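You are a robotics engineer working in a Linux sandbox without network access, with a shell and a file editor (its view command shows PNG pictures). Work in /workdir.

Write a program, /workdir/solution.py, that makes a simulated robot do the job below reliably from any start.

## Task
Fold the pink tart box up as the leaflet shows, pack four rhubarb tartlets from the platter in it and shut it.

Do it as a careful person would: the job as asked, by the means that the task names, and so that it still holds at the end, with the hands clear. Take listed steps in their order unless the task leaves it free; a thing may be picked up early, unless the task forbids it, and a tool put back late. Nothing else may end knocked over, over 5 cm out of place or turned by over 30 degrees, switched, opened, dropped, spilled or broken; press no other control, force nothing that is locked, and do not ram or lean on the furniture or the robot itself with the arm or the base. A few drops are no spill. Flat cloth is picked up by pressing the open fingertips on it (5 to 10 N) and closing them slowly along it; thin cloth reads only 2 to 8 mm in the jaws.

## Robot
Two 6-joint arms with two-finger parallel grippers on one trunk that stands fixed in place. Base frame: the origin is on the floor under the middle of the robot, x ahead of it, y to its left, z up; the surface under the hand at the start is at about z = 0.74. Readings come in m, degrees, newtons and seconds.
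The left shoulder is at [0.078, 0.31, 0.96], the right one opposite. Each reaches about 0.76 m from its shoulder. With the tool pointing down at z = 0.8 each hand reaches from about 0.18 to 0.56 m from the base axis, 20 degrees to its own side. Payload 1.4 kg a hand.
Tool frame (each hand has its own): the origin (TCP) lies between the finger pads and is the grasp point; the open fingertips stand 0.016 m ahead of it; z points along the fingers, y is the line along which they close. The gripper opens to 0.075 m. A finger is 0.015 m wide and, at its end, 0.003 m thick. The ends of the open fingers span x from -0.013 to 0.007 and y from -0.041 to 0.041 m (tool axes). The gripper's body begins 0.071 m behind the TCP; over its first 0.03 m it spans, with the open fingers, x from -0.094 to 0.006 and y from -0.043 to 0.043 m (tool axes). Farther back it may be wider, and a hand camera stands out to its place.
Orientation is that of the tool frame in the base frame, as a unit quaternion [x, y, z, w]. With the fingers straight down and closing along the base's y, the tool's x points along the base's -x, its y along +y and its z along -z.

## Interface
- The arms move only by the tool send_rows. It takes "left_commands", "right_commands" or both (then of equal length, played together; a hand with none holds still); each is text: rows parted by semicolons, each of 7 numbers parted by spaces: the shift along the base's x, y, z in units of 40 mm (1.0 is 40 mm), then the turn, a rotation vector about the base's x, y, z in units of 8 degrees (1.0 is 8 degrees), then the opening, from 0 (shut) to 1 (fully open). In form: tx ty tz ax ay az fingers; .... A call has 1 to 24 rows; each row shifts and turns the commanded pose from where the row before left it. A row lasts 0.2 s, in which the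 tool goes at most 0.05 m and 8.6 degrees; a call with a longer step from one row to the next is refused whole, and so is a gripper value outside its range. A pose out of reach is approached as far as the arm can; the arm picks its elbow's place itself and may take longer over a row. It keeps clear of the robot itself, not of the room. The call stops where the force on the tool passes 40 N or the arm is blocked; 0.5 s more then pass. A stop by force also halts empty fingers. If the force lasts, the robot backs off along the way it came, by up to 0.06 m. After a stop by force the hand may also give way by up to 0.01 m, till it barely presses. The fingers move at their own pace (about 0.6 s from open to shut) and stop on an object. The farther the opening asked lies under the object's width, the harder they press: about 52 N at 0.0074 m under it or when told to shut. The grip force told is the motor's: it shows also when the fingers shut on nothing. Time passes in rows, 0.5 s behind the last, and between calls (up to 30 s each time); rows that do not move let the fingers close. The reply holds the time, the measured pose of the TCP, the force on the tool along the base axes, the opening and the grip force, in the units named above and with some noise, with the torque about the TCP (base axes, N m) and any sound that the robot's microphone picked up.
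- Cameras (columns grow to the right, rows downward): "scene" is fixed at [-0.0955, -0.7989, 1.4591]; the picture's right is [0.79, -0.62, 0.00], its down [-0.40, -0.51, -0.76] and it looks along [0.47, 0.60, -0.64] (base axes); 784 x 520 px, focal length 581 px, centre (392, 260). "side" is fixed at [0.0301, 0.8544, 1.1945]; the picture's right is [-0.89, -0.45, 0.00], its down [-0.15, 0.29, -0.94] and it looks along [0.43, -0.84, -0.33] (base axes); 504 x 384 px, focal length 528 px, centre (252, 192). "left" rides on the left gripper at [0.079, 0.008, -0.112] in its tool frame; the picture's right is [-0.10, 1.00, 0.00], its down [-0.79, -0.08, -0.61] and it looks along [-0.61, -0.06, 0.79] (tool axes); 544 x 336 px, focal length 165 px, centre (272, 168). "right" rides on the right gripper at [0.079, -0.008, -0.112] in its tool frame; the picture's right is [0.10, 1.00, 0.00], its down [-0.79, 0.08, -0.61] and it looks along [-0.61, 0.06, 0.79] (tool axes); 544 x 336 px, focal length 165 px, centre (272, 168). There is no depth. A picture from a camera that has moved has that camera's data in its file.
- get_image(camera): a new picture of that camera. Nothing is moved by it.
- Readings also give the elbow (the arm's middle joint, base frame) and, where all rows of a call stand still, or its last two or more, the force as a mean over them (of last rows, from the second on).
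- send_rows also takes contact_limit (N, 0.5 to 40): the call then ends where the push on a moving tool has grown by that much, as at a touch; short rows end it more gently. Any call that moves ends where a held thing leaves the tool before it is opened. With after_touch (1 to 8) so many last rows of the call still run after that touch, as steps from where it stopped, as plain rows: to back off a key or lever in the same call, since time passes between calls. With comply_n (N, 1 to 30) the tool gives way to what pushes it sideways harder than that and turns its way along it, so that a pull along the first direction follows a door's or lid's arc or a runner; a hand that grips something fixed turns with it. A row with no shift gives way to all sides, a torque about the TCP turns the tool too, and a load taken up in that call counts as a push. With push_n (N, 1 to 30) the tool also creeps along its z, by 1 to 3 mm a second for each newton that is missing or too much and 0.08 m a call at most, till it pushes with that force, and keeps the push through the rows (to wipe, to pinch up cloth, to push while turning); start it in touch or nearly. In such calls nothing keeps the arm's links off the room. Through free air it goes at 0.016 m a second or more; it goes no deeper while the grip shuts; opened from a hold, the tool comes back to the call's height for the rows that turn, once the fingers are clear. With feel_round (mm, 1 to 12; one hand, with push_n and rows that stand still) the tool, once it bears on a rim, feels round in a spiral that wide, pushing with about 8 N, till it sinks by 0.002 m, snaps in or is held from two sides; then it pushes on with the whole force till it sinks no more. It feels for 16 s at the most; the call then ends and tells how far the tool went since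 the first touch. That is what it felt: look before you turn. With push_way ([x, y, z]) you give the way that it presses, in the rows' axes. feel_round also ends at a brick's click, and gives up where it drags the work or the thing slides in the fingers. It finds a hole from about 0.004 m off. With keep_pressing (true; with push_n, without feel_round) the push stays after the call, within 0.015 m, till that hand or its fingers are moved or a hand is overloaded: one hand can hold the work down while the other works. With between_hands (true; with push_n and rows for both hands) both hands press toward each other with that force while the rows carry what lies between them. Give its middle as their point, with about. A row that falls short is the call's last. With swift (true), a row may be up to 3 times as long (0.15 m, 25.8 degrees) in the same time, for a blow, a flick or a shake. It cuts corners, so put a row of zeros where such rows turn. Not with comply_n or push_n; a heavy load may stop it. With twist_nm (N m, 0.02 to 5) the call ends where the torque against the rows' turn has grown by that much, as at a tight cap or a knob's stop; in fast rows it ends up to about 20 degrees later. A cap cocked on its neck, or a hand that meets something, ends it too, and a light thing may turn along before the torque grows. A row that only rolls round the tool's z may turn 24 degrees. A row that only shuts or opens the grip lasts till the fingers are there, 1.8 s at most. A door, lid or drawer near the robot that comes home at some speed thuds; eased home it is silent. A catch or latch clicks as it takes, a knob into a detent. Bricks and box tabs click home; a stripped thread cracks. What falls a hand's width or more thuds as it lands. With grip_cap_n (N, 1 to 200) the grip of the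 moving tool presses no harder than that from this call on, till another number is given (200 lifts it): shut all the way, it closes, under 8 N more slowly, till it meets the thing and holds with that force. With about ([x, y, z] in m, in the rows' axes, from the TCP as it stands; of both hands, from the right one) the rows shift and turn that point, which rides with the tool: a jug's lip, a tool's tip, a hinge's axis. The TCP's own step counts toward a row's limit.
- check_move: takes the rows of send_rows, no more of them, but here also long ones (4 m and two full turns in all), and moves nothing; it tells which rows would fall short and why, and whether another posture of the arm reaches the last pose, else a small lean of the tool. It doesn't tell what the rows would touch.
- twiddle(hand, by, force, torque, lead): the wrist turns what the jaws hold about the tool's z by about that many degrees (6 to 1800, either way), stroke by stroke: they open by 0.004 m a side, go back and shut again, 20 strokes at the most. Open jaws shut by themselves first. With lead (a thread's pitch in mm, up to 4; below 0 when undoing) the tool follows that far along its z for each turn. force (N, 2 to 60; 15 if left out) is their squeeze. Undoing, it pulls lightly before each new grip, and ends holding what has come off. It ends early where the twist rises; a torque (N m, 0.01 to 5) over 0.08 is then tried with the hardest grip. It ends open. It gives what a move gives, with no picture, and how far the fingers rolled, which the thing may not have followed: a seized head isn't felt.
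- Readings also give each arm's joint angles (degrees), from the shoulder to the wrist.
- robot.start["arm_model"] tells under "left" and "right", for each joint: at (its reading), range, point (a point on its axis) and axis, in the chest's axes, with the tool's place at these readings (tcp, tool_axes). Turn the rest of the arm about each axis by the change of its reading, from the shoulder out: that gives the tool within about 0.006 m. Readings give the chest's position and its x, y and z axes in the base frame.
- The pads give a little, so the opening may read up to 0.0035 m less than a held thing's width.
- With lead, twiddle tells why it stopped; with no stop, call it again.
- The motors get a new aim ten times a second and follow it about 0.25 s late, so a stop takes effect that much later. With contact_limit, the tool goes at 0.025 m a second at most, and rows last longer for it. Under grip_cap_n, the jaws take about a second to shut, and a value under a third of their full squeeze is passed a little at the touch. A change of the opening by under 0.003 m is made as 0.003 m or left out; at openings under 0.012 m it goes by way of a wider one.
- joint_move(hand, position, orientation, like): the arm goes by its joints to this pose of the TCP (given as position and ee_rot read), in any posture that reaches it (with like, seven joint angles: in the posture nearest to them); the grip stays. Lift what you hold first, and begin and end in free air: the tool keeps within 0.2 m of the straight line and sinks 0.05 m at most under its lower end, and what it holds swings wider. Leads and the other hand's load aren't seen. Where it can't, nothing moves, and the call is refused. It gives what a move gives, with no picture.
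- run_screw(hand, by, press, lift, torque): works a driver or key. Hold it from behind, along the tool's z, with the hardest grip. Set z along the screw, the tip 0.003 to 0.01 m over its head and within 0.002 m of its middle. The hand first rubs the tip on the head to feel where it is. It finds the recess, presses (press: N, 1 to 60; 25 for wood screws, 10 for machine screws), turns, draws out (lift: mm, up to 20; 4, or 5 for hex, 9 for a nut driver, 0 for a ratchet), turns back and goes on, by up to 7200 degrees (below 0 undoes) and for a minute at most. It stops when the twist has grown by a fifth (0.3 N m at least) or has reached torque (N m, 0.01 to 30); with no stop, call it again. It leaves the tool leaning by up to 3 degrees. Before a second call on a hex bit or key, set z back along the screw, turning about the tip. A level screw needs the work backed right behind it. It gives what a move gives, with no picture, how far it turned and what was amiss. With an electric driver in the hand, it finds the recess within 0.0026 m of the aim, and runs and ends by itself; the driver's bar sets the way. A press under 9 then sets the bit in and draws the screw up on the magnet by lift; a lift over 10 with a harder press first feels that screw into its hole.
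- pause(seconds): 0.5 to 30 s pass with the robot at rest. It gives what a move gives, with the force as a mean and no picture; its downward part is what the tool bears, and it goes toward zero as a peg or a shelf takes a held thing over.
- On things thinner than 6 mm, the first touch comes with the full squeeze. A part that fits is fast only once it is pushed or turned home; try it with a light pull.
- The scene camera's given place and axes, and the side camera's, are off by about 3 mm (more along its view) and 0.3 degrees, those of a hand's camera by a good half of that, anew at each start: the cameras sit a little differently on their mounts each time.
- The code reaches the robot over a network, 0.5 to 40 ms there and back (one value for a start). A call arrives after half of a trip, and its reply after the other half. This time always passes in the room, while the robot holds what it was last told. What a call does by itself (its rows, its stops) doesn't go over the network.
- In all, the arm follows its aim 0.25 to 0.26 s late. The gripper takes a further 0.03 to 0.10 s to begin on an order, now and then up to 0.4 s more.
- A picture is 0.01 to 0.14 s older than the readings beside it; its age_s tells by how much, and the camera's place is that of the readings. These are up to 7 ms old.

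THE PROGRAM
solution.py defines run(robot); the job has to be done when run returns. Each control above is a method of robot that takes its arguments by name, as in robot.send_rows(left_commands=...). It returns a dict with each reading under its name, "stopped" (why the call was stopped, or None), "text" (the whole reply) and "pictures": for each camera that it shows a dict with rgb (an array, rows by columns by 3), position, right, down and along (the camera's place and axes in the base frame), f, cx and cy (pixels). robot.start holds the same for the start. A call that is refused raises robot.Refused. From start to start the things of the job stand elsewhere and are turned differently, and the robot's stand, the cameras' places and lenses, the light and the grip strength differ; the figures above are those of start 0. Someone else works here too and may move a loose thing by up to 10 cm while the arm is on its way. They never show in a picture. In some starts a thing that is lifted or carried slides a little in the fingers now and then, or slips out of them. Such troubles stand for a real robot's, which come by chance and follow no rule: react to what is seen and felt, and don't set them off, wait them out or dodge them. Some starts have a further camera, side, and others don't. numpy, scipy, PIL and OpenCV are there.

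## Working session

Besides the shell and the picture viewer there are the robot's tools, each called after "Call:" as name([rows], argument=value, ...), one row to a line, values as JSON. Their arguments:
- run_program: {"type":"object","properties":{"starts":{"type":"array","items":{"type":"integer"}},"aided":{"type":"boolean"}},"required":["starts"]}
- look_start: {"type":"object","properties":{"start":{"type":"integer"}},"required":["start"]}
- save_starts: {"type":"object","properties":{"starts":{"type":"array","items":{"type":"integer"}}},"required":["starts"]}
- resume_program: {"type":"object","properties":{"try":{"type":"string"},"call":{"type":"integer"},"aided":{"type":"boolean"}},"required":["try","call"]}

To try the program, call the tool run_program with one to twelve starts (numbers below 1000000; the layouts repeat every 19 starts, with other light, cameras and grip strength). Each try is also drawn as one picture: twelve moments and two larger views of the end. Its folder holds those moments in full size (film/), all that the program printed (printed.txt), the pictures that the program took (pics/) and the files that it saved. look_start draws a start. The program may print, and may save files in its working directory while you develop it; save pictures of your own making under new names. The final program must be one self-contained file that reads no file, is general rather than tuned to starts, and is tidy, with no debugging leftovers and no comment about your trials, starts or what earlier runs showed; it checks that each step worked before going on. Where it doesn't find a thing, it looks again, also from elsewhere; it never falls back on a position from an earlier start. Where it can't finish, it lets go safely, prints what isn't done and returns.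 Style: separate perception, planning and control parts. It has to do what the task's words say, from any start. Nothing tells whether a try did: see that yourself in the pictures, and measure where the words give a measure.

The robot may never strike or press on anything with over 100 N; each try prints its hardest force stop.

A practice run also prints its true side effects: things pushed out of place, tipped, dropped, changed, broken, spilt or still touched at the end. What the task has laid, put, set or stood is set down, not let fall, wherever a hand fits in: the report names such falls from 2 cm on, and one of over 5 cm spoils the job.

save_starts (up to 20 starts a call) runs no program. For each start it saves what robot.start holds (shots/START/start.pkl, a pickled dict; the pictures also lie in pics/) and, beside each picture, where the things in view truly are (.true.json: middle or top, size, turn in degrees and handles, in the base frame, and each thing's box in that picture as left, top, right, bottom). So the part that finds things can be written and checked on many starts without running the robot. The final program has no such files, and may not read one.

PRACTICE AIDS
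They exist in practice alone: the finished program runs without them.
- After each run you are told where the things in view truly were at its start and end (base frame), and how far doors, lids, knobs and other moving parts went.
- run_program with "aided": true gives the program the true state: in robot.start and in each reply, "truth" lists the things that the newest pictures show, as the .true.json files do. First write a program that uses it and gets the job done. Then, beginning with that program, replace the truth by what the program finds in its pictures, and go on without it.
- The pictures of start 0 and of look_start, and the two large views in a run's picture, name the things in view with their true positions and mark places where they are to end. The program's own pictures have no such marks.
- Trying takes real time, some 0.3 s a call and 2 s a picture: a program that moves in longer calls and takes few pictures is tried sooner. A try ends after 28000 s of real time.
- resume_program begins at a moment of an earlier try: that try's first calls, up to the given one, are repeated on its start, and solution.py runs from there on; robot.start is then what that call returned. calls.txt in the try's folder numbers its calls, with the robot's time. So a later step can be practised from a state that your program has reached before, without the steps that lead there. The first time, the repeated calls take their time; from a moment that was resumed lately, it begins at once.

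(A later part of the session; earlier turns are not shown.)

Call:
run_program(starts=[57,64,67,49,69,74,56,47,58,60,63,71], aided=true)

```text
start 57: the program ran to its end; ended at 1040 s after 548 calls; force stops 0; side effects: none; picture: runs/093_start57/film.png
truly, at the start (base frame, m): pink tart box middle [0.414, -0.271, 0.741], turned 175.0 degrees; rhubarb tartlet middle [0.417, 0.175, 0.76], turned -40.0 degrees; pink tart box inside top [0.414, -0.273, 0.743], turned 175.0 degrees; rhubarb tartlet middle [0.463, 0.093, 0.76], turned -114.0 degrees; rhubarb tartlet middle [0.386, 0.05, 0.76], turned -151.0 degrees; rhubarb tartlet middle [0.34, 0.132, 0.76], turned -77.0 degrees; pink tart box right side middle [0.303, -0.261, 0.741], turned to 0.0 degrees (shut 90.0, open 0.0); pink tart box right front ear middle [0.313, -0.144, 0.741], turned to -0.0 degrees (shut 90.0, open 0.0); pink tart box front wall middle [0.424, -0.155, 0.741], turned to -0.0 degrees (shut 90.0, open 0.0); pink tart box wall top middle [0.427, -0.126, 0.741], turned to -0.0 degrees (shut 90.0, open 0.0); pink tart box right back ear middle [0.293, -0.377, 0.741], turned to 0.0 degrees (shut 90.0, open 0.0); pink tart box inner wall middle [0.429, -0.098, 0.741], turned to 0.0 degrees (shut 90.0, open 0.0); gift crate middle [0.495, 0.47, 0.76], turned -90.0 degrees; pink tart box back wall middle [0.404, -0.387, 0.741], turned to -0.0 degrees (shut 90.0, open 0.0); pink tart box left side middle [0.525, -0.281, 0.741], turned to 0.0 degrees (shut 90.0, open 0.0); pink tart box left front ear middle [0.535, -0.164, 0.741], turned to -0.0 degrees (shut 90.0, open 0.0)
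truly, at the end (base frame, m): pink tart box middle [0.381, -0.172, 0.741], turned -167.0 degrees; pink tart box inside top [0.381, -0.174, 0.743], turned -167.0 degrees; pink tart box right back ear middle [0.344, -0.272, 0.767], turned to 89.9 degrees (shut 90.0, open 0.0); pink tart box back wall middle [0.402, -0.262, 0.767], turned to 87.7 degrees (shut 90.0, open 0.0); pink tart box right lid wing middle [0.302, -0.195, 0.769], turned to 91.6 degrees (shut 90.0, open 0.0); pink tart box right side middle [0.296, -0.192, 0.767], turned to 89.6 degrees (shut 90.0, open 0.0); pink tart box lid middle [0.382, -0.179, 0.788], turned to 94.4 degrees (shut 90.0, open 0.0); gift crate middle [0.495, 0.47, 0.76], turned -90.0 degrees; pink tart box left lid wing middle [0.46, -0.158, 0.769], turned to 92.9 degrees (shut 90.0, open 0.0); pink tart box wall top middle [0.36, -0.086, 0.792], turned to 83.6 degrees (shut 90.0, open 0.0); pink tart box left side middle [0.465, -0.153, 0.767], turned to 89.6 degrees (shut 90.0, open 0.0); pink tart box lid flap middle [0.362, -0.094, 0.764], turned to 85.3 degrees (shut 90.0, open 0.0); pink tart box inner wall middle [0.361, -0.09, 0.768], turned to 95.6 degrees (shut 90.0, open 0.0); pink tart box front wall middle [0.36, -0.083, 0.767], turned to 89.5 degrees (shut 90.0, open 0.0); platter middle [0.402, 0.112, 0.744], turned 29.0 degrees
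truly, parts that move: pink tart box right side turns from 90 (shut) to 0 (open) degrees: 0 at the start, 0 to 133.9 on the way, 89.6 at the end; pink tart box right front ear turns from 90 (shut) to 0 (open) degrees: -0 at the start, -0.8 to 155 on the way, 89.6 at the end; pink tart box front wall turns from 90 (shut) to 0 (open) degrees: -0 at the start, -1.7 to 90.9 on the way, 89.5 at the end; pink tart box wall top turns from 90 (shut) to 0 (open) degrees: -0 at the start, -0 to 87.3 on the way, 83.6 at the end; pink tart box right back ear turns from 90 (shut) to 0 (open) degrees: 0 at the start, -0.1 to 159.2 on the way, 89.9 at the end; pink tart box inner wall turns from 90 (shut) to 0 (open) degrees: 0 at the start, -0.1 to 138.7 on the way, 95.6 at the end; pink tart box back wall turns from 90 (shut) to 0 (open) degrees: -0 at the start, -1.7 to 90.5 on the way, 87.7 at the end; pink tart box left side turns from 90 (shut) to 0 (open) degrees: 0 at the start, 0 to 136.4 on the way, 89.6 at the end
folding the near wing panel: the jaws are empty
DONE shut

start 64: the program ran to its end; ended at 1129 s after 589 calls; force stops 0; side effects: none; picture: runs/093_start64/film.png
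truly, at the start (base frame, m): pink tart box middle [0.492, -0.125, 0.741], turned -160.0 degrees; rhubarb tartlet middle [0.46, 0.275, 0.76], turned -1.0 degrees; pink tart box inside top [0.492, -0.127, 0.743], turned -160.0 degrees; rhubarb tartlet middle [0.529, 0.22, 0.76], turned -38.0 degrees; rhubarb tartlet middle [0.471, 0.147, 0.76], turned 36.0 degrees; rhubarb tartlet middle [0.402, 0.201, 0.76], turned 73.0 degrees; pink tart box right front ear middle [0.347, -0.053, 0.741], turned to -0.0 degrees (shut 90.0, open 0.0); platter middle [0.466, 0.211, 0.744], turned 142.0 degrees; pink tart box right side middle [0.387, -0.163, 0.741], turned to 0.0 degrees (shut 90.0, open 0.0); pink tart box wall top middle [0.442, 0.011, 0.741], turned to -0.0 degrees (shut 90.0, open 0.0); pink tart box inner wall middle [0.433, 0.038, 0.741], turned to -0.0 degrees (shut 90.0, open 0.0); pink tart box front wall middle [0.452, -0.015, 0.741], turned to -0.0 degrees (shut 90.0, open 0.0); pink tart box left front ear middle [0.557, 0.023, 0.741], turned to -0.0 degrees (shut 90.0, open 0.0); pink tart box right back ear middle [0.427, -0.272, 0.741], turned to 0.0 degrees (shut 90.0, open 0.0); pink tart box back wall middle [0.532, -0.235, 0.741], turned to -0.0 degrees (shut 90.0, open 0.0); pink tart box left side middle [0.597, -0.087, 0.741], turned to 0.0 degrees (shut 90.0, open 0.0)
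truly, at the end (base frame, m): pink tart box middle [0.396, -0.144, 0.741], turned -155.0 degrees; pink tart box inside top [0.396, -0.146, 0.743], turned -155.0 degrees; pink tart box right lid wing middle [0.323, -0.184, 0.769], turned to 88.1 degrees (shut 90.0, open 0.0); pink tart box right side middle [0.318, -0.181, 0.767], turned to 90.8 degrees (shut 90.0, open 0.0); pink tart box back wall middle [0.435, -0.228, 0.767], turned to 87.6 degrees (shut 90.0, open 0.0); pink tart box lid middle [0.399, -0.151, 0.788], turned to 94.5 degrees (shut 90.0, open 0.0); platter middle [0.466, 0.211, 0.744], turned 142.0 degrees; pink tart box wall top middle [0.358, -0.064, 0.792], turned to 84.9 degrees (shut 90.0, open 0.0); pink tart box lid flap middle [0.361, -0.072, 0.764], turned to 85.2 degrees (shut 90.0, open 0.0); pink tart box inner wall middle [0.36, -0.068, 0.767], turned to 94.2 degrees (shut 90.0, open 0.0); pink tart box front wall middle [0.357, -0.061, 0.767], turned to 89.5 degrees (shut 90.0, open 0.0); pink tart box left side middle [0.474, -0.108, 0.767], turned to 89.6 degrees (shut 90.0, open 0.0)
truly, parts that move: pink tart box right front ear turns from 90 (shut) to 0 (open) degrees: -0 at the start, -0.2 to 145.7 on the way, 89.6 at the end; pink tart box right side turns from 90 (shut) to 0 (open) degrees: 0 at the start, 0 to 132.6 on the way, 90.8 at the end; pink tart box wall top turns from 90 (shut) to 0 (open) degrees: -0 at the start, -1.8 to 88.4 on the way, 84.9 at the end; pink tart box inner wall turns from 90 (shut) to 0 (open) degrees: -0 at the start, -0 to 135 on the way, 94.2 at the end; pink tart box front wall turns from 90 (shut) to 0 (open) degrees: -0 at the start, -1.7 to 90.6 on the way, 89.5 at the end; pink tart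 box left front ear turns from 90 (shut) to 0 (open) degrees: -0 at the start, -0 to 129.1 on the way, 89.6 at the end; pink tart box right back ear turns from 90 (shut) to 0 (open) degrees: 0 at the start, 0 to 158.5 on the way, 89.7 at the end; pink tart box back wall turns from 90 (shut) to 0 (open) degrees: -0 at the start, -1.4 to 90.5 on the way, 87.6 at the end
folding the near panel: the jaws are empty
folding the inner panel: the jaws are empty
folding the inner panel: the jaws are empty
DONE shut

start 67: the program ran to its end; ended at 1221 s after 678 calls; force stops 1, the hardest at 40 N; side effects: none; picture: runs/093_start67/film.png
truly, at the start (base frame, m): pink tart box middle [0.483, -0.306, 0.741], turned 156.0 degrees; rhubarb tartlet middle [0.597, 0.004, 0.76], turned -177.0 degrees; pink tart box inside top [0.482, -0.307, 0.743], turned 156.0 degrees; rhubarb tartlet middle [0.65, 0.082, 0.76], turned -103.0 degrees; rhubarb tartlet middle [0.577, 0.132, 0.76], turned -140.0 degrees; rhubarb tartlet middle [0.524, 0.054, 0.76], turned 146.0 degrees; pink tart box right front ear middle [0.428, -0.153, 0.741], turned to -0.0 degrees (shut 90.0, open 0.0); pink tart box right side middle [0.381, -0.26, 0.741], turned to 0.0 degrees (shut 90.0, open 0.0); pink tart box right back ear middle [0.334, -0.367, 0.741], turned to 0.0 degrees (shut 90.0, open 0.0); pink tart box front wall middle [0.53, -0.199, 0.741], turned to -0.0 degrees (shut 90.0, open 0.0); pink tart box wall top middle [0.542, -0.173, 0.741], turned to -0.0 degrees (shut 90.0, open 0.0); platter middle [0.587, 0.068, 0.744], turned -34.0 degrees; pink tart box inner wall middle [0.553, -0.147, 0.741], turned to 0.0 degrees (shut 90.0, open 0.0); pink tart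 box back wall middle [0.436, -0.412, 0.741], turned to -0.0 degrees (shut 90.0, open 0.0); pink tart box right lid wing middle [0.296, -0.476, 0.741], turned to 0.0 degrees (shut 90.0, open 0.0); pink tart box left front ear middle [0.632, -0.243, 0.741], turned to -0.0 degrees (shut 90.0, open 0.0)
truly, at the end (base frame, m): pink tart box middle [0.365, -0.144, 0.741], turned -162.0 degrees; pink tart box inside top [0.365, -0.146, 0.743], turned -162.0 degrees; pink tart box right back ear middle [0.337, -0.247, 0.767], turned to 89.7 degrees (shut 90.0, open 0.0); pink tart box back wall middle [0.394, -0.232, 0.767], turned to 87.7 degrees (shut 90.0, open 0.0); pink tart box right lid wing middle [0.289, -0.174, 0.769], turned to 90.4 degrees (shut 90.0, open 0.0); pink tart box right side middle [0.283, -0.172, 0.767], turned to 89.6 degrees (shut 90.0, open 0.0); pink tart box lid middle [0.367, -0.151, 0.788], turned to 94.5 degrees (shut 90.0, open 0.0); pink tart box left side middle [0.447, -0.117, 0.767], turned to 89.6 degrees (shut 90.0, open 0.0); pink tart box wall top middle [0.337, -0.06, 0.792], turned to 82.7 degrees (shut 90.0, open 0.0); pink tart box lid flap middle [0.339, -0.068, 0.764], turned to 85.2 degrees (shut 90.0, open 0.0); pink tart box inner wall middle [0.338, -0.064, 0.768], turned to 96.5 degrees (shut 90.0, open 0.0); pink tart box front wall middle [0.336, -0.057, 0.767], turned to 89.5 degrees (shut 90.0, open 0.0); gift crate middle [0.645, 0.47, 0.76], turned -90.0 degrees
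truly, parts that move: pink tart box right front ear turns from 90 (shut) to 0 (open) degrees: -0 at the start, -0.7 to 158.2 on the way, 89.6 at the end; pink tart box right side turns from 90 (shut) to 0 (open) degrees: 0 at the start, 0 to 134.6 on the way, 89.6 at the end; pink tart box right back ear turns from 90 (shut) to 0 (open) degrees: 0 at the start, -0.8 to 158.5 on the way, 89.7 at the end; pink tart box front wall turns from 90 (shut) to 0 (open) degrees: -0 at the start, -2.4 to 90.7 on the way, 89.5 at the end; pink tart box wall top turns from 90 (shut) to 0 (open) degrees: -0 at the start, -1.5 to 85.8 on the way, 82.7 at the end; pink tart box inner wall turns from 90 (shut) to 0 (open) degrees: 0 at the start, -0.2 to 136.2 on the way, 96.5 at the end; pink tart box back wall turns from 90 (shut) to 0 (open) degrees: -0 at the start, -1.8 to 90.5 on the way, 87.7 at the end; pink tart box right lid wing turns from 90 (shut) to 0 (open) degrees: 0 at the start, 0 to 157.2 on the way, 90.4 at the end
folding the far panel: the jaws are empty
folding the flap panel: the jaws are empty
packing tartlet 2: the tartlet is not where it was
packing tartlet 2: the tartlet is not in the jaws
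packing tartlet 2: the left hand does not reach
DONE shut

start 49: the program ran to its end; ended at 1088 s after 568 calls; force stops 0; side effects: none; picture: runs/093_start49/film.png
truly, at the start (base frame, m): pink tart box middle [0.384, -0.123, 0.741], turned 165.0 degrees; rhubarb tartlet middle [0.254, 0.225, 0.76], turned 79.0 degrees; pink tart box inside top [0.384, -0.125, 0.743], turned 165.0 degrees; rhubarb tartlet middle [0.383, 0.215, 0.76], turned 116.0 degrees; rhubarb tartlet middle [0.32, 0.284, 0.76], turned 42.0 degrees; rhubarb tartlet middle [0.317, 0.156, 0.76], turned 153.0 degrees; pink tart box right side middle [0.276, -0.095, 0.741], turned to 0.0 degrees (shut 90.0, open 0.0); pink tart box right front ear middle [0.307, 0.019, 0.741], turned to -0.0 degrees (shut 90.0, open 0.0); platter middle [0.318, 0.22, 0.744], turned -138.0 degrees; pink tart box front wall middle [0.414, -0.011, 0.741], turned to -0.0 degrees (shut 90.0, open 0.0); pink tart box wall top middle [0.421, 0.017, 0.741], turned to -0.0 degrees (shut 90.0, open 0.0); pink tart box right back ear middle [0.247, -0.207, 0.741], turned to 0.0 degrees (shut 90.0, open 0.0); pink tart box inner wall middle [0.429, 0.044, 0.741], turned to 0.0 degrees (shut 90.0, open 0.0); pink tart box back wall middle [0.354, -0.236, 0.741], turned to -0.0 degrees (shut 90.0, open 0.0); pink tart box left side middle [0.492, -0.152, 0.741], turned to 0.0 degrees (shut 90.0, open 0.0); pink tart box left front ear middle [0.522, -0.038, 0.741], turned to -0.0 degrees (shut 90.0, open 0.0)
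truly, at the end (base frame, m): pink tart box middle [0.372, -0.158, 0.741], turned -160.0 degrees; pink tart box inside top [0.373, -0.16, 0.743], turned -160.0 degrees; pink tart box right back ear middle [0.348, -0.262, 0.767], turned to 89.6 degrees (shut 90.0, open 0.0); pink tart box back wall middle [0.405, -0.245, 0.767], turned to 87.6 degrees (shut 90.0, open 0.0); pink tart box right lid wing middle [0.298, -0.191, 0.769], turned to 92.5 degrees (shut 90.0, open 0.0); pink tart box right side middle [0.291, -0.189, 0.767], turned to 89.5 degrees (shut 90.0, open 0.0); platter middle [0.319, 0.22, 0.744], turned -138.0 degrees; pink tart box lid middle [0.375, -0.165, 0.789], turned to 94.2 degrees (shut 90.0, open 0.0); pink tart box wall top middle [0.341, -0.076, 0.792], turned to 84.4 degrees (shut 90.0, open 0.0); gift crate middle [0.495, 0.62, 0.76], turned -90.0 degrees; pink tart box left side middle [0.453, -0.128, 0.767], turned to 89.5 degrees (shut 90.0, open 0.0); pink tart box lid flap middle [0.344, -0.083, 0.766], turned to 85.6 degrees (shut 90.0, open 0.0); pink tart box inner wall middle [0.343, -0.079, 0.768], turned to 94.8 degrees (shut 90.0, open 0.0); pink tart box front wall middle [0.34, -0.072, 0.767], turned to 89.4 degrees (shut 90.0, open 0.0)
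truly, parts that move: pink tart box right side turns from 90 (shut) to 0 (open) degrees: 0 at the start, 0 to 130.6 on the way, 89.5 at the end; pink tart box right front ear turns from 90 (shut) to 0 (open) degrees: -0 at the start, -0.2 to 158.9 on the way, 89.6 at the end; pink tart box front wall turns from 90 (shut) to 0 (open) degrees: -0 at the start, -1.4 to 90.6 on the way, 89.4 at the end; pink tart box wall top turns from 90 (shut) to 0 (open) degrees: -0 at the start, -1.5 to 88.3 on the way, 84.4 at the end; pink tart box right back ear turns from 90 (shut) to 0 (open) degrees: 0 at the start, 0 to 158 on the way, 89.6 at the end; pink tart box inner wall turns from 90 (shut) to 0 (open) degrees: 0 at the start, 0 to 135.9 on the way, 94.8 at the end; pink tart box back wall turns from 90 (shut) to 0 (open) degrees: -0 at the start, -1.7 to 90.5 on the way, 87.6 at the end; pink tart box left side turns from 90 (shut) to 0 (open) degrees: 0 at the start, 0 to 131.5 on the way, 89.5 at the end
folding the inner panel: the jaws are empty
packing tartlet 4: the tartlet is not where it was
DONE shut

start 69: the program ran to its end; ended at 1139 s after 590 calls; force stops 0; side effects: none; picture: runs/093_start69/film.png
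truly, at the start (base frame, m): pink tart box middle [0.481, -0.307, 0.741], turned 173.0 degrees; rhubarb tartlet middle [0.453, 0.078, 0.76], turned -16.0 degrees; pink tart box inside top [0.481, -0.308, 0.743], turned 173.0 degrees; rhubarb tartlet middle [0.342, 0.013, 0.76], turned 95.0 degrees; rhubarb tartlet middle [0.368, 0.103, 0.76], turned 21.0 degrees; rhubarb tartlet middle [0.426, -0.012, 0.76], turned 58.0 degrees; platter middle [0.397, 0.046, 0.744], turned 164.0 degrees; pink tart box right front ear middle [0.384, -0.177, 0.741], turned to -0.0 degrees (shut 90.0, open 0.0); pink tart box right side middle [0.37, -0.293, 0.741], turned to 0.0 degrees (shut 90.0, open 0.0); pink tart box front wall middle [0.495, -0.191, 0.741], turned to -0.0 degrees (shut 90.0, open 0.0); pink tart box wall top middle [0.498, -0.163, 0.741], turned to -0.0 degrees (shut 90.0, open 0.0); pink tart box inner wall middle [0.502, -0.135, 0.741], turned to 0.0 degrees (shut 90.0, open 0.0); pink tart box right back ear middle [0.356, -0.409, 0.741], turned to 0.0 degrees (shut 90.0, open 0.0); pink tart box back wall middle [0.467, -0.423, 0.741], turned to -0.0 degrees (shut 90.0, open 0.0); pink tart box left front ear middle [0.606, -0.204, 0.741], turned to -0.0 degrees (shut 90.0, open 0.0); pink tart box left side middle [0.592, -0.32, 0.741], turned to 0.0 degrees (shut 90.0, open 0.0)
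truly, at the end (base frame, m): pink tart box middle [0.331, -0.152, 0.741], turned -175.0 degrees; pink tart box inside top [0.331, -0.153, 0.743], turned -175.0 degrees; pink tart box right back ear middle [0.281, -0.245, 0.767], turned to 89.6 degrees (shut 90.0, open 0.0); pink tart box back wall middle [0.34, -0.244, 0.767], turned to 87.6 degrees (shut 90.0, open 0.0); pink tart box lid middle [0.332, -0.159, 0.788], turned to 94.5 degrees (shut 90.0, open 0.0); pink tart box right lid wing middle [0.25, -0.164, 0.769], turned to 90.7 degrees (shut 90.0, open 0.0); pink tart box right side middle [0.245, -0.16, 0.767], turned to 89.6 degrees (shut 90.0, open 0.0); pink tart box left side middle [0.418, -0.144, 0.767], turned to 89.6 degrees (shut 90.0, open 0.0); pink tart box wall top middle [0.323, -0.063, 0.792], turned to 84.2 degrees (shut 90.0, open 0.0); pink tart box lid flap middle [0.324, -0.072, 0.764], turned to 85.2 degrees (shut 90.0, open 0.0); gift crate middle [0.595, 0.47, 0.76], turned -90.0 degrees; pink tart box inner wall middle [0.324, -0.067, 0.768], turned to 95.0 degrees (shut 90.0, open 0.0); pink tart box front wall middle [0.323, -0.06, 0.767], turned to 89.5 degrees (shut 90.0, open 0.0); platter middle [0.398, 0.047, 0.744], turned 164.0 degrees
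truly, parts that move: pink tart box right front ear turns from 90 (shut) to 0 (open) degrees: -0 at the start, -0.3 to 155.6 on the way, 89.6 at the end; pink tart box right side turns from 90 (shut) to 0 (open) degrees: 0 at the start, 0 to 133.2 on the way, 89.6 at the end; pink tart box front wall turns from 90 (shut) to 0 (open) degrees: -0 at the start, -2.3 to 90.6 on the way, 89.5 at the end; pink tart box wall top turns from 90 (shut) to 0 (open) degrees: -0 at the start, -1.3 to 88.7 on the way, 84.2 at the end; pink tart box inner wall turns from 90 (shut) to 0 (open) degrees: 0 at the start, 0 to 133 on the way, 95 at the end; pink tart box right back ear turns from 90 (shut) to 0 (open) degrees: 0 at the start, 0 to 159.2 on the way, 89.6 at the end; pink tart box back wall turns from 90 (shut) to 0 (open) degrees: -0 at the start, -2 to 90.5 on the way, 87.6 at the end; pink tart box left front ear turns from 90 (shut) to 0 (open) degrees: -0 at the start, -0 to 158.2 on the way, 89.6 at the end
folding the near front ear: the jaws are empty
DONE shut

start 74: the program ran to its end; ended at 1165 s after 612 calls; force stops 2, the hardest at 51 N; side effects: none; picture: runs/093_start74/film.png
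truly, at the start (base frame, m): pink tart box middle [0.358, -0.273, 0.741], turned 168.0 degrees; rhubarb tartlet middle [0.445, 0.079, 0.76], turned 148.0 degrees; pink tart box inside top [0.357, -0.275, 0.743], turned 168.0 degrees; rhubarb tartlet middle [0.33, 0.021, 0.76], turned 111.0 degrees; rhubarb tartlet middle [0.355, 0.105, 0.76], turned 74.0 degrees; rhubarb tartlet middle [0.42, -0.006, 0.76], turned -175.0 degrees; pink tart box right side middle [0.248, -0.251, 0.741], turned to 0.0 degrees (shut 90.0, open 0.0); pink tart box front wall middle [0.381, -0.159, 0.741], turned to -0.0 degrees (shut 90.0, open 0.0); pink tart box right front ear middle [0.272, -0.136, 0.741], turned to -0.0 degrees (shut 90.0, open 0.0); pink tart box wall top middle [0.387, -0.131, 0.741], turned to -0.0 degrees (shut 90.0, open 0.0); pink tart box inner wall middle [0.393, -0.104, 0.741], turned to 0.0 degrees (shut 90.0, open 0.0); pink tart box left side middle [0.467, -0.296, 0.741], turned to 0.0 degrees (shut 90.0, open 0.0); pink tart box back wall middle [0.334, -0.388, 0.741], turned to -0.0 degrees (shut 90.0, open 0.0); gift crate middle [0.545, 0.47, 0.76], turned -90.0 degrees; pink tart box right back ear middle [0.225, -0.364, 0.741], turned to 0.0 degrees (shut 90.0, open 0.0); pink tart box left front ear middle [0.491, -0.181, 0.741], turned to -0.0 degrees (shut 90.0, open 0.0)
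truly, at the end (base frame, m): pink tart box middle [0.406, -0.186, 0.741], turned -157.0 degrees; pink tart box inside top [0.406, -0.188, 0.743], turned -157.0 degrees; pink tart box right lid wing middle [0.332, -0.222, 0.769], turned to 91.9 degrees (shut 90.0, open 0.0); pink tart box right side middle [0.326, -0.22, 0.767], turned to 89.6 degrees (shut 90.0, open 0.0); pink tart box back wall middle [0.442, -0.272, 0.767], turned to 87.6 degrees (shut 90.0, open 0.0); pink tart box lid middle [0.408, -0.193, 0.788], turned to 94.3 degrees (shut 90.0, open 0.0); pink tart box left back ear middle [0.494, -0.245, 0.767], turned to 89.6 degrees (shut 90.0, open 0.0); gift crate middle [0.545, 0.47, 0.76], turned -90.0 degrees; pink tart box wall top middle [0.371, -0.105, 0.792], turned to 88.2 degrees (shut 90.0, open 0.0); pink tart box lid flap middle [0.374, -0.112, 0.765], turned to 85.4 degrees (shut 90.0, open 0.0); pink tart box inner wall middle [0.373, -0.108, 0.767], turned to 91.0 degrees (shut 90.0, open 0.0); pink tart box front wall middle [0.37, -0.102, 0.767], turned to 89.4 degrees (shut 90.0, open 0.0); pink tart box left lid wing middle [0.482, -0.159, 0.769], turned to 92.3 degrees (shut 90.0, open 0.0); pink tart box left side middle [0.485, -0.152, 0.767], turned to 89.6 degrees (shut 90.0, open 0.0); platter middle [0.387, 0.05, 0.744], turned -106.0 degrees
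truly, parts that move: pink tart box right side turns from 90 (shut) to 0 (open) degrees: 0 at the start, 0 to 133.1 on the way, 89.6 at the end; pink tart box front wall turns from 90 (shut) to 0 (open) degrees: -0 at the start, -1.4 to 90.7 on the way, 89.4 at the end; pink tart box right front ear turns from 90 (shut) to 0 (open) degrees: -0 at the start, -0.1 to 157.8 on the way, 89.6 at the end; pink tart box wall top turns from 90 (shut) to 0 (open) degrees: -0 at the start, -0.1 to 89.4 on the way, 88.2 at the end; pink tart box inner wall turns from 90 (shut) to 0 (open) degrees: 0 at the start, 0 to 138.6 on the way, 91 at the end; pink tart box left side turns from 90 (shut) to 0 (open) degrees: 0 at the start, 0 to 130 on the way, 89.6 at the end; pink tart box back wall turns from 90 (shut) to 0 (open) degrees: -0 at the start, -1.5 to 90.5 on the way, 87.6 at the end; pink tart box right back ear turns from 90 (shut) to 0 (open) degrees: 0 at the start, -0.3 to 157.5 on the way, 89.6 at the end
folding the far panel: the jaws are empty
folding the near panel: the squeeze was stopped
folding the near wing panel: the jaws are empty
DONE shut

start 56: the program ran to its end; ended at 1150 s after 585 calls; force stops 0; side effects: none; picture: runs/093_start56/film.png
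truly, at the start (base frame, m): pink tart box middle [0.425, -0.121, 0.741], turned 173.0 degrees; rhubarb tartlet middle [0.453, 0.21, 0.76], turned 46.0 degrees; pink tart box inside top [0.425, -0.123, 0.743], turned 173.0 degrees; rhubarb tartlet middle [0.376, 0.252, 0.76], turned 83.0 degrees; rhubarb tartlet middle [0.421, 0.334, 0.76], turned 9.0 degrees; rhubarb tartlet middle [0.498, 0.293, 0.76], turned -28.0 degrees; pink tart box right front ear middle [0.329, 0.009, 0.741], turned to -0.0 degrees (shut 90.0, open 0.0); pink tart box right side middle [0.314, -0.108, 0.741], turned to 0.0 degrees (shut 90.0, open 0.0); platter middle [0.437, 0.272, 0.744], turned 152.0 degrees; pink tart box front wall middle [0.439, -0.005, 0.741], turned to -0.0 degrees (shut 90.0, open 0.0); pink tart box wall top middle [0.443, 0.023, 0.741], turned to -0.0 degrees (shut 90.0, open 0.0); pink tart box inner wall middle [0.446, 0.05, 0.741], turned to 0.0 degrees (shut 90.0, open 0.0); pink tart box right back ear middle [0.3, -0.223, 0.741], turned to 0.0 degrees (shut 90.0, open 0.0); pink tart box back wall middle [0.411, -0.237, 0.741], turned to -0.0 degrees (shut 90.0, open 0.0); pink tart box left front ear middle [0.55, -0.018, 0.741], turned to -0.0 degrees (shut 90.0, open 0.0); pink tart box left side middle [0.536, -0.135, 0.741], turned to 0.0 degrees (shut 90.0, open 0.0)
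truly, at the end (base frame, m): pink tart box middle [0.368, -0.069, 0.741], turned -162.0 degrees; pink tart box inside top [0.369, -0.071, 0.743], turned -162.0 degrees; platter middle [0.437, 0.272, 0.744], turned 152.0 degrees; pink tart box right back ear middle [0.339, -0.171, 0.767], turned to 89.4 degrees (shut 90.0, open 0.0); pink tart box back wall middle [0.396, -0.157, 0.767], turned to 87.6 degrees (shut 90.0, open 0.0); pink tart box right lid wing middle [0.292, -0.098, 0.769], turned to 92.7 degrees (shut 90.0, open 0.0); pink tart box right side middle [0.286, -0.095, 0.767], turned to 89.6 degrees (shut 90.0, open 0.0); pink tart box lid middle [0.37, -0.076, 0.788], turned to 94.5 degrees (shut 90.0, open 0.0); pink tart box wall top middle [0.341, 0.015, 0.792], turned to 84.7 degrees (shut 90.0, open 0.0); pink tart box front wall middle [0.34, 0.018, 0.767], turned to 89.5 degrees (shut 90.0, open 0.0); gift crate middle [0.545, 0.67, 0.76], turned -90.0 degrees; pink tart box inner wall middle [0.343, 0.012, 0.767], turned to 94.5 degrees (shut 90.0, open 0.0)
truly, parts that move: pink tart box right front ear turns from 90 (shut) to 0 (open) degrees: -0 at the start, -0.1 to 158.9 on the way, 89.8 at the end; pink tart box right side turns from 90 (shut) to 0 (open) degrees: 0 at the start, 0 to 133.6 on the way, 89.6 at the end; pink tart box front wall turns from 90 (shut) to 0 (open) degrees: -0 at the start, -3 to 90.7 on the way, 89.5 at the end; pink tart box wall top turns from 90 (shut) to 0 (open) degrees: -0 at the start, -1.9 to 89 on the way, 84.7 at the end; pink tart box inner wall turns from 90 (shut) to 0 (open) degrees: 0 at the start, -0.2 to 138.6 on the way, 94.5 at the end; pink tart box right back ear turns from 90 (shut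) to 0 (open) degrees: 0 at the start, -0.4 to 157.8 on the way, 89.4 at the end; pink tart box back wall turns from 90 (shut) to 0 (open) degrees: -0 at the start, -1.8 to 90.5 on the way, 87.6 at the end; pink tart box left front ear turns from 90 (shut) to 0 (open) degrees: -0 at the start, -0 to 157.1 on the way, 89.6 at the end
folding the inner panel: the push was stopped
folding the far wing panel: the push was stopped
DONE shut

start 47: the program ran to its end; ended at 1021 s after 533 calls; force stops 1, the hardest at 40 N; side effects: none; picture: runs/093_start47/film.png
truly, at the start (base frame, m): pink tart box middle [0.39, -0.201, 0.741], turned 143.0 degrees; rhubarb tartlet middle [0.347, 0.259, 0.76], turned 65.0 degrees; pink tart box inside top [0.389, -0.202, 0.743], turned 143.0 degrees; rhubarb tartlet middle [0.31, 0.179, 0.76], turned 102.0 degrees; rhubarb tartlet middle [0.396, 0.139, 0.76], turned 176.0 degrees; rhubarb tartlet middle [0.432, 0.219, 0.76], turned 139.0 degrees; platter middle [0.371, 0.199, 0.744], turned -115.0 degrees; pink tart box right side middle [0.3, -0.134, 0.741], turned to 0.0 degrees (shut 90.0, open 0.0); pink tart box right front ear middle [0.37, -0.04, 0.741], turned to -0.0 degrees (shut 90.0, open 0.0); pink tart box right back ear middle [0.231, -0.228, 0.741], turned to 0.0 degrees (shut 90.0, open 0.0); pink tart box front wall middle [0.459, -0.107, 0.741], turned to -0.0 degrees (shut 90.0, open 0.0); pink tart box wall top middle [0.476, -0.084, 0.741], turned to -0.0 degrees (shut 90.0, open 0.0); pink tart box inner wall middle [0.493, -0.062, 0.741], turned to 0.0 degrees (shut 90.0, open 0.0); pink tart box back wall middle [0.32, -0.295, 0.741], turned to -0.0 degrees (shut 90.0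, open 0.0); pink tart box right lid wing middle [0.17, -0.326, 0.741], turned to 0.0 degrees (shut 90.0, open 0.0); pink tart box left side middle [0.479, -0.267, 0.741], turned to 0.0 degrees (shut 90.0, open 0.0)
truly, at the end (base frame, m): pink tart box middle [0.375, -0.164, 0.741], turned -167.0 degrees; pink tart box inside top [0.375, -0.166, 0.743], turned -167.0 degrees; pink tart box right back ear middle [0.338, -0.264, 0.767], turned to 89.4 degrees (shut 90.0, open 0.0); pink tart box back wall middle [0.396, -0.254, 0.767], turned to 87.7 degrees (shut 90.0, open 0.0); pink tart box right lid wing middle [0.297, -0.187, 0.769], turned to 93.2 degrees (shut 90.0, open 0.0); pink tart box right side middle [0.29, -0.184, 0.767], turned to 89.6 degrees (shut 90.0, open 0.0); pink tart box lid middle [0.376, -0.171, 0.788], turned to 94.5 degrees (shut 90.0, open 0.0); platter middle [0.371, 0.199, 0.744], turned -115.0 degrees; gift crate middle [0.495, 0.57, 0.76], turned -90.0 degrees; pink tart box left side middle [0.459, -0.145, 0.767], turned to 89.6 degrees (shut 90.0, open 0.0); pink tart box wall top middle [0.355, -0.078, 0.792], turned to 85.2 degrees (shut 90.0, open 0.0); pink tart box lid flap middle [0.357, -0.086, 0.764], turned to 85.3 degrees (shut 90.0, open 0.0); pink tart box inner wall middle [0.356, -0.082, 0.767], turned to 93.9 degrees (shut 90.0, open 0.0); pink tart box front wall middle [0.354, -0.075, 0.767], turned to 89.4 degrees (shut 90.0, open 0.0)
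truly, parts that move: pink tart box right side turns from 90 (shut) to 0 (open) degrees: 0 at the start, 0 to 134.1 on the way, 89.6 at the end; pink tart box right front ear turns from 90 (shut) to 0 (open) degrees: -0 at the start, -0.8 to 158.7 on the way, 89.6 at the end; pink tart box right back ear turns from 90 (shut) to 0 (open) degrees: 0 at the start, -0.1 to 159.4 on the way, 89.4 at the end; pink tart box front wall turns from 90 (shut) to 0 (open) degrees: -0 at the start, -1.7 to 90.7 on the way, 89.4 at the end; pink tart box wall top turns from 90 (shut) to 0 (open) degrees: -0 at the start, -1.1 to 88.8 on the way, 85.2 at the end; pink tart box inner wall turns from 90 (shut) to 0 (open) degrees: 0 at the start, 0 to 138.9 on the way, 93.9 at the end; pink tart box back wall turns from 90 (shut) to 0 (open) degrees: -0 at the start, -1.6 to 90.5 on the way, 87.7 at the end; pink tart box right lid wing turns from 90 (shut) to 0 (open) degrees: 0 at the start, 0 to 162.2 on the way, 93.2 at the end
folding the near panel: the squeeze was stopped
DONE shut

start 58: the program ran to its end; ended at 1133 s after 608 calls; force stops 1, the hardest at 40 N; side effects: none; picture: runs/093_start58/film.png
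truly, at the start (base frame, m): pink tart box middle [0.315, -0.185, 0.741], turned -179.0 degrees; rhubarb tartlet middle [0.262, 0.155, 0.76], turned 71.0 degrees; pink tart box inside top [0.315, -0.186, 0.743], turned -179.0 degrees; rhubarb tartlet middle [0.323, 0.227, 0.76], turned -3.0 degrees; rhubarb tartlet middle [0.39, 0.171, 0.76], turned -40.0 degrees; rhubarb tartlet middle [0.329, 0.099, 0.76], turned 34.0 degrees; pink tart box front wall middle [0.313, -0.068, 0.741], turned to -0.0 degrees (shut 90.0, open 0.0); pink tart box wall top middle [0.312, -0.04, 0.741], turned to -0.0 degrees (shut 90.0, open 0.0); pink tart box inner wall middle [0.311, -0.012, 0.741], turned to 0.0 degrees (shut 90.0, open 0.0); pink tart box right side middle [0.204, -0.187, 0.741], turned to 0.0 degrees (shut 90.0, open 0.0); pink tart box right front ear middle [0.201, -0.07, 0.741], turned to -0.0 degrees (shut 90.0, open 0.0); platter middle [0.326, 0.163, 0.744], turned 140.0 degrees; pink tart box left side middle [0.427, -0.182, 0.741], turned to 0.0 degrees (shut 90.0, open 0.0); pink tart box left front ear middle [0.424, -0.065, 0.741], turned to -0.0 degrees (shut 90.0, open 0.0); pink tart box back wall middle [0.318, -0.301, 0.741], turned to -0.0 degrees (shut 90.0, open 0.0); pink tart box right back ear middle [0.207, -0.304, 0.741], turned to 0.0 degrees (shut 90.0, open 0.0)
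truly, at the end (base frame, m): pink tart box middle [0.33, -0.203, 0.741], turned -167.0 degrees; pink tart box inside top [0.33, -0.205, 0.743], turned -167.0 degrees; pink tart box right back ear middle [0.293, -0.302, 0.767], turned to 89.7 degrees (shut 90.0, open 0.0); pink tart box back wall middle [0.351, -0.293, 0.767], turned to 87.7 degrees (shut 90.0, open 0.0); pink tart box lid middle [0.332, -0.21, 0.788], turned to 94.5 degrees (shut 90.0, open 0.0); pink tart box right lid wing middle [0.251, -0.226, 0.769], turned to 90.8 degrees (shut 90.0, open 0.0); pink tart box right side middle [0.246, -0.223, 0.767], turned to 89.6 degrees (shut 90.0, open 0.0); pink tart box left side middle [0.414, -0.183, 0.767], turned to 89.6 degrees (shut 90.0, open 0.0); platter middle [0.326, 0.163, 0.744], turned 140.0 degrees; pink tart box wall top middle [0.309, -0.117, 0.792], turned to 84.2 degrees (shut 90.0, open 0.0); pink tart box lid flap middle [0.311, -0.125, 0.764], turned to 85.2 degrees (shut 90.0, open 0.0); pink tart box inner wall middle [0.31, -0.121, 0.768], turned to 95.0 degrees (shut 90.0, open 0.0); gift crate middle [0.495, 0.57, 0.76], turned -90.0 degrees; pink tart box front wall middle [0.309, -0.114, 0.767], turned to 89.5 degrees (shut 90.0, open 0.0)
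truly, parts that move: pink tart box front wall turns from 90 (shut) to 0 (open) degrees: -0 at the start, -1.4 to 91.4 on the way, 89.5 at the end; pink tart box wall top turns from 90 (shut) to 0 (open) degrees: -0 at the start, -0.1 to 87.4 on the way, 84.2 at the end; pink tart box inner wall turns from 90 (shut) to 0 (open) degrees: 0 at the start, 0 to 139.2 on the way, 95 at the end; pink tart box right side turns from 90 (shut) to 0 (open) degrees: 0 at the start, 0 to 133.8 on the way, 89.6 at the end; pink tart box right front ear turns from 90 (shut) to 0 (open) degrees: -0 at the start, -0.9 to 159 on the way, 89.6 at the end; pink tart box left side turns from 90 (shut) to 0 (open) degrees: 0 at the start, 0 to 134.1 on the way, 89.6 at the end; pink tart box left front ear turns from 90 (shut) to 0 (open) degrees: -0 at the start, -0.4 to 155.5 on the way, 89.6 at the end; pink tart box back wall turns from 90 (shut) to 0 (open) degrees: -0 at the start, -1.6 to 90.5 on the way, 87.7 at the end
folding the far panel: the squeeze was stopped
packing tartlet 1: the tartlet is not where it was
packing tartlet 4: the tartlet is not in the jaws
DONE shut

start 60: the program ran to its end; ended at 990 s after 514 calls; force stops 0; side effects: none; picture: runs/093_start60/film.png
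truly, at the start (base frame, m): pink tart box middle [0.438, -0.09, 0.741], turned 162.0 degrees; rhubarb tartlet middle [0.54, 0.21, 0.76], turned 65.0 degrees; pink tart box inside top [0.438, -0.092, 0.743], turned 162.0 degrees; rhubarb tartlet middle [0.668, 0.212, 0.76], turned -46.0 degrees; rhubarb tartlet middle [0.6, 0.147, 0.76], turned 28.0 degrees; rhubarb tartlet middle [0.608, 0.275, 0.76], turned -9.0 degrees; pink tart box right side middle [0.332, -0.056, 0.741], turned to -0.0 degrees (shut 90.0, open 0.0); pink tart box right back ear middle [0.297, -0.167, 0.741], turned to 0.0 degrees (shut 90.0, open 0.0); pink tart box back wall middle [0.403, -0.201, 0.741], turned to -0.0 degrees (shut 90.0, open 0.0); pink tart box right front ear middle [0.368, 0.056, 0.741], turned to -0.0 degrees (shut 90.0, open 0.0); pink tart box front wall middle [0.474, 0.021, 0.741], turned to -0.0 degrees (shut 90.0, open 0.0); pink tart box inner wall middle [0.491, 0.075, 0.741], turned to -0.0 degrees (shut 90.0, open 0.0); pink tart box right lid wing middle [0.271, -0.28, 0.741], turned to 0.0 degrees (shut 90.0, open 0.0); pink tart box wall top middle [0.483, 0.048, 0.741], turned to -0.0 degrees (shut 90.0, open 0.0); pink tart box left side middle [0.545, -0.124, 0.741], turned to -0.0 degrees (shut 90.0, open 0.0); pink tart box lid middle [0.369, -0.308, 0.741], turned to -0.0 degrees (shut 90.0, open 0.0)
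truly, at the end (base frame, m): pink tart box middle [0.372, -0.128, 0.741], turned -174.0 degrees; pink tart box inside top [0.372, -0.13, 0.743], turned -174.0 degrees; pink tart box right back ear middle [0.322, -0.222, 0.767], turned to 89.7 degrees (shut 90.0, open 0.0); pink tart box back wall middle [0.381, -0.221, 0.767], turned to 87.7 degrees (shut 90.0, open 0.0); pink tart box right lid wing middle [0.291, -0.141, 0.769], turned to 91.2 degrees (shut 90.0, open 0.0); pink tart box right side middle [0.285, -0.137, 0.767], turned to 89.6 degrees (shut 90.0, open 0.0); pink tart box lid middle [0.372, -0.135, 0.788], turned to 94.5 degrees (shut 90.0, open 0.0); pink tart box left side middle [0.458, -0.12, 0.767], turned to 89.6 degrees (shut 90.0, open 0.0); pink tart box wall top middle [0.363, -0.04, 0.792], turned to 82.2 degrees (shut 90.0, open 0.0); pink tart box lid flap middle [0.364, -0.049, 0.764], turned to 85.2 degrees (shut 90.0, open 0.0); pink tart box inner wall middle [0.363, -0.044, 0.768], turned to 96.9 degrees (shut 90.0, open 0.0); pink tart box front wall middle [0.363, -0.037, 0.767], turned to 89.5 degrees (shut 90.0, open 0.0); platter middle [0.604, 0.211, 0.744], turned 134.0 degrees
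truly, parts that move: pink tart box right side turns from 90 (shut) to 0 (open) degrees: -0 at the start, -0 to 133.7 on the way, 89.6 at the end; pink tart box right back ear turns from 90 (shut) to 0 (open) degrees: 0 at the start, 0 to 158.7 on the way, 89.7 at the end; pink tart box back wall turns from 90 (shut) to 0 (open) degrees: -0 at the start, -1.8 to 90.5 on the way, 87.7 at the end; pink tart box right front ear turns from 90 (shut) to 0 (open) degrees: -0 at the start, -0.2 to 158.9 on the way, 89.6 at the end; pink tart box front wall turns from 90 (shut) to 0 (open) degrees: -0 at the start, -2.4 to 90.7 on the way, 89.5 at the end; pink tart box inner wall turns from 90 (shut) to 0 (open) degrees: -0 at the start, -0 to 136.3 on the way, 96.9 at the end; pink tart box right lid wing turns from 90 (shut) to 0 (open) degrees: 0 at the start, 0 to 158.9 on the way, 91.2 at the end; pink tart box wall top turns from 90 (shut) to 0 (open) degrees: -0 at the start, -1.2 to 84.5 on the way, 82.2 at the end
DONE shut

start 63: the program ran to its end; ended at 1107 s after 582 calls; force stops 0; side effects: none; picture: runs/093_start63/film.png
truly, at the start (base frame, m): pink tart box middle [0.452, -0.155, 0.741], turned -160.0 degrees; rhubarb tartlet middle [0.546, 0.123, 0.76], turned 154.0 degrees; pink tart box inside top [0.452, -0.156, 0.743], turned -160.0 degrees; rhubarb tartlet middle [0.545, 0.252, 0.76], turned 43.0 degrees; rhubarb tartlet middle [0.481, 0.191, 0.76], turned 80.0 degrees; rhubarb tartlet middle [0.61, 0.183, 0.76], turned 117.0 degrees; pink tart box right front ear middle [0.306, -0.084, 0.741], turned to -0.0 degrees (shut 90.0, open 0.0); pink tart box right side middle [0.347, -0.194, 0.741], turned to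 0.0 degrees (shut 90.0, open 0.0); pink tart box front wall middle [0.411, -0.045, 0.741], turned to -0.0 degrees (shut 90.0, open 0.0); pink tart box wall top middle [0.401, -0.019, 0.741], turned to -0.0 degrees (shut 90.0, open 0.0); pink tart box inner wall middle [0.391, 0.007, 0.741], turned to 0.0 degrees (shut 90.0, open 0.0); pink tart box left front ear middle [0.515, -0.006, 0.741], turned to -0.0 degrees (shut 90.0, open 0.0); pink tart box right back ear middle [0.388, -0.303, 0.741], turned to 0.0 degrees (shut 90.0, open 0.0); pink tart box left side middle [0.556, -0.116, 0.741], turned to 0.0 degrees (shut 90.0, open 0.0); pink tart box back wall middle [0.493, -0.264, 0.741], turned to -0.0 degrees (shut 90.0, open 0.0); pink tart box left back ear middle [0.597, -0.225, 0.741], turned to 0.0 degrees (shut 90.0, open 0.0)
truly, at the end (base frame, m): pink tart box middle [0.347, -0.148, 0.741], turned -168.0 degrees; pink tart box inside top [0.348, -0.149, 0.743], turned -168.0 degrees; pink tart box right back ear middle [0.308, -0.246, 0.766], turned to 89.5 degrees (shut 90.0, open 0.0); pink tart box back wall middle [0.366, -0.238, 0.767], turned to 87.6 degrees (shut 90.0, open 0.0); pink tart box right lid wing middle [0.269, -0.168, 0.769], turned to 93.3 degrees (shut 90.0, open 0.0); pink tart box right side middle [0.263, -0.165, 0.767], turned to 90.2 degrees (shut 90.0, open 0.0); pink tart box lid middle [0.349, -0.154, 0.788], turned to 94.5 degrees (shut 90.0, open 0.0); pink tart box left side middle [0.432, -0.13, 0.767], turned to 89.6 degrees (shut 90.0, open 0.0); pink tart box wall top middle [0.329, -0.061, 0.792], turned to 84.8 degrees (shut 90.0, open 0.0); pink tart box lid flap middle [0.331, -0.069, 0.764], turned to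 85.2 degrees (shut 90.0, open 0.0); pink tart box inner wall middle [0.33, -0.065, 0.767], turned to 94.3 degrees (shut 90.0, open 0.0); pink tart box front wall middle [0.329, -0.058, 0.767], turned to 89.4 degrees (shut 90.0, open 0.0); platter middle [0.545, 0.188, 0.744], turned -137.0 degrees; gift crate middle [0.595, 0.57, 0.76], turned -90.0 degrees
truly, parts that move: pink tart box right front ear turns from 90 (shut) to 0 (open) degrees: -0 at the start, -0 to 159.6 on the way, 89.6 at the end; pink tart box right side turns from 90 (shut) to 0 (open) degrees: 0 at the start, 0 to 133.4 on the way, 90.2 at the end; pink tart box front wall turns from 90 (shut) to 0 (open) degrees: -0 at the start, -1.9 to 90.7 on the way, 89.4 at the end; pink tart box wall top turns from 90 (shut) to 0 (open) degrees: -0 at the start, -0.5 to 87.8 on the way, 84.8 at the end; pink tart box inner wall turns from 90 (shut) to 0 (open) degrees: 0 at the start, 0 to 137.8 on the way, 94.3 at the end; pink tart box left front ear turns from 90 (shut) to 0 (open) degrees: -0 at the start, -0.2 to 129.6 on the way, 89.6 at the end; pink tart box right back ear turns from 90 (shut) to 0 (open) degrees: 0 at the start, 0 to 159.5 on the way, 89.5 at the end; pink tart box left side turns from 90 (shut) to 0 (open) degrees: 0 at the start, 0 to 134.3 on the way, 89.6 at the end
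folding the flap panel: the jaws are empty
folding the flap panel: the jaws are empty
DONE shut

start 71: the program ran to its end; ended at 1101 s after 562 calls; force stops 0; side effects: none; picture: runs/093_start71/film.png
truly, at the start (base frame, m): pink tart box middle [0.362, -0.175, 0.741], turned 149.0 degrees; rhubarb tartlet middle [0.434, 0.24, 0.76], turned 11.0 degrees; pink tart box inside top [0.361, -0.176, 0.743], turned 149.0 degrees; rhubarb tartlet middle [0.526, 0.224, 0.76], turned -63.0 degrees; rhubarb tartlet middle [0.511, 0.137, 0.76], turned -100.0 degrees; rhubarb tartlet middle [0.419, 0.153, 0.76], turned -26.0 degrees; pink tart box right side middle [0.266, -0.118, 0.741], turned to 0.0 degrees (shut 90.0, open 0.0); pink tart box right front ear middle [0.326, -0.017, 0.741], turned to -0.0 degrees (shut 90.0, open 0.0); pink tart box front wall middle [0.421, -0.074, 0.741], turned to -0.0 degrees (shut 90.0, open 0.0); pink tart box wall top middle [0.436, -0.05, 0.741], turned to -0.0 degrees (shut 90.0, open 0.0); pink tart box right back ear middle [0.207, -0.218, 0.741], turned to 0.0 degrees (shut 90.0, open 0.0); pink tart box inner wall middle [0.45, -0.026, 0.741], turned to 0.0 degrees (shut 90.0, open 0.0); platter middle [0.472, 0.189, 0.744], turned 80.0 degrees; pink tart box back wall middle [0.303, -0.275, 0.741], turned to -0.0 degrees (shut 90.0, open 0.0); pink tart box left side middle [0.458, -0.232, 0.741], turned to -0.0 degrees (shut 90.0, open 0.0); pink tart box left front ear middle [0.518, -0.131, 0.741], turned to -0.0 degrees (shut 90.0, open 0.0)
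truly, at the end (base frame, m): pink tart box middle [0.38, -0.115, 0.741], turned -168.0 degrees; pink tart box inside top [0.381, -0.117, 0.743], turned -168.0 degrees; pink tart box right back ear middle [0.341, -0.213, 0.767], turned to 89.7 degrees (shut 90.0, open 0.0); pink tart box back wall middle [0.399, -0.206, 0.767], turned to 87.8 degrees (shut 90.0, open 0.0); pink tart box right lid wing middle [0.302, -0.136, 0.769], turned to 94.0 degrees (shut 90.0, open 0.0); pink tart box right side middle [0.295, -0.132, 0.767], turned to 89.6 degrees (shut 90.0, open 0.0); pink tart box lid middle [0.382, -0.122, 0.788], turned to 94.4 degrees (shut 90.0, open 0.0); platter middle [0.472, 0.189, 0.744], turned 80.0 degrees; gift crate middle [0.545, 0.57, 0.76], turned -90.0 degrees; pink tart box left side middle [0.465, -0.098, 0.767], turned to 89.6 degrees (shut 90.0, open 0.0); pink tart box wall top middle [0.363, -0.028, 0.792], turned to 86.4 degrees (shut 90.0, open 0.0); pink tart box lid flap middle [0.364, -0.037, 0.764], turned to 85.4 degrees (shut 90.0, open 0.0); pink tart box inner wall middle [0.363, -0.032, 0.767], turned to 92.8 degrees (shut 90.0, open 0.0); pink tart box front wall middle [0.362, -0.025, 0.767], turned to 89.4 degrees (shut 90.0, open 0.0)
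truly, parts that move: pink tart box right side turns from 90 (shut) to 0 (open) degrees: 0 at the start, 0 to 134.4 on the way, 89.6 at the end; pink tart box right front ear turns from 90 (shut) to 0 (open) degrees: -0 at the start, -0.8 to 158.8 on the way, 89.6 at the end; pink tart box front wall turns from 90 (shut) to 0 (open) degrees: -0 at the start, -2.2 to 90.6 on the way, 89.4 at the end; pink tart box wall top turns from 90 (shut) to 0 (open) degrees: -0 at the start, -1.4 to 88.9 on the way, 86.4 at the end; pink tart box right back ear turns from 90 (shut) to 0 (open) degrees: 0 at the start, -0.5 to 158.3 on the way, 89.7 at the end; pink tart box inner wall turns from 90 (shut) to 0 (open) degrees: 0 at the start, 0 to 134.5 on the way, 92.8 at the end; pink tart box back wall turns from 90 (shut) to 0 (open) degrees: -0 at the start, -1.8 to 90.5 on the way, 87.8 at the end; pink tart box left side turns from 90 (shut) to 0 (open) degrees: -0 at the start, -0 to 134 on the way, 89.6 at the end
folding the inner panel: the jaws are empty
DONE shut
```

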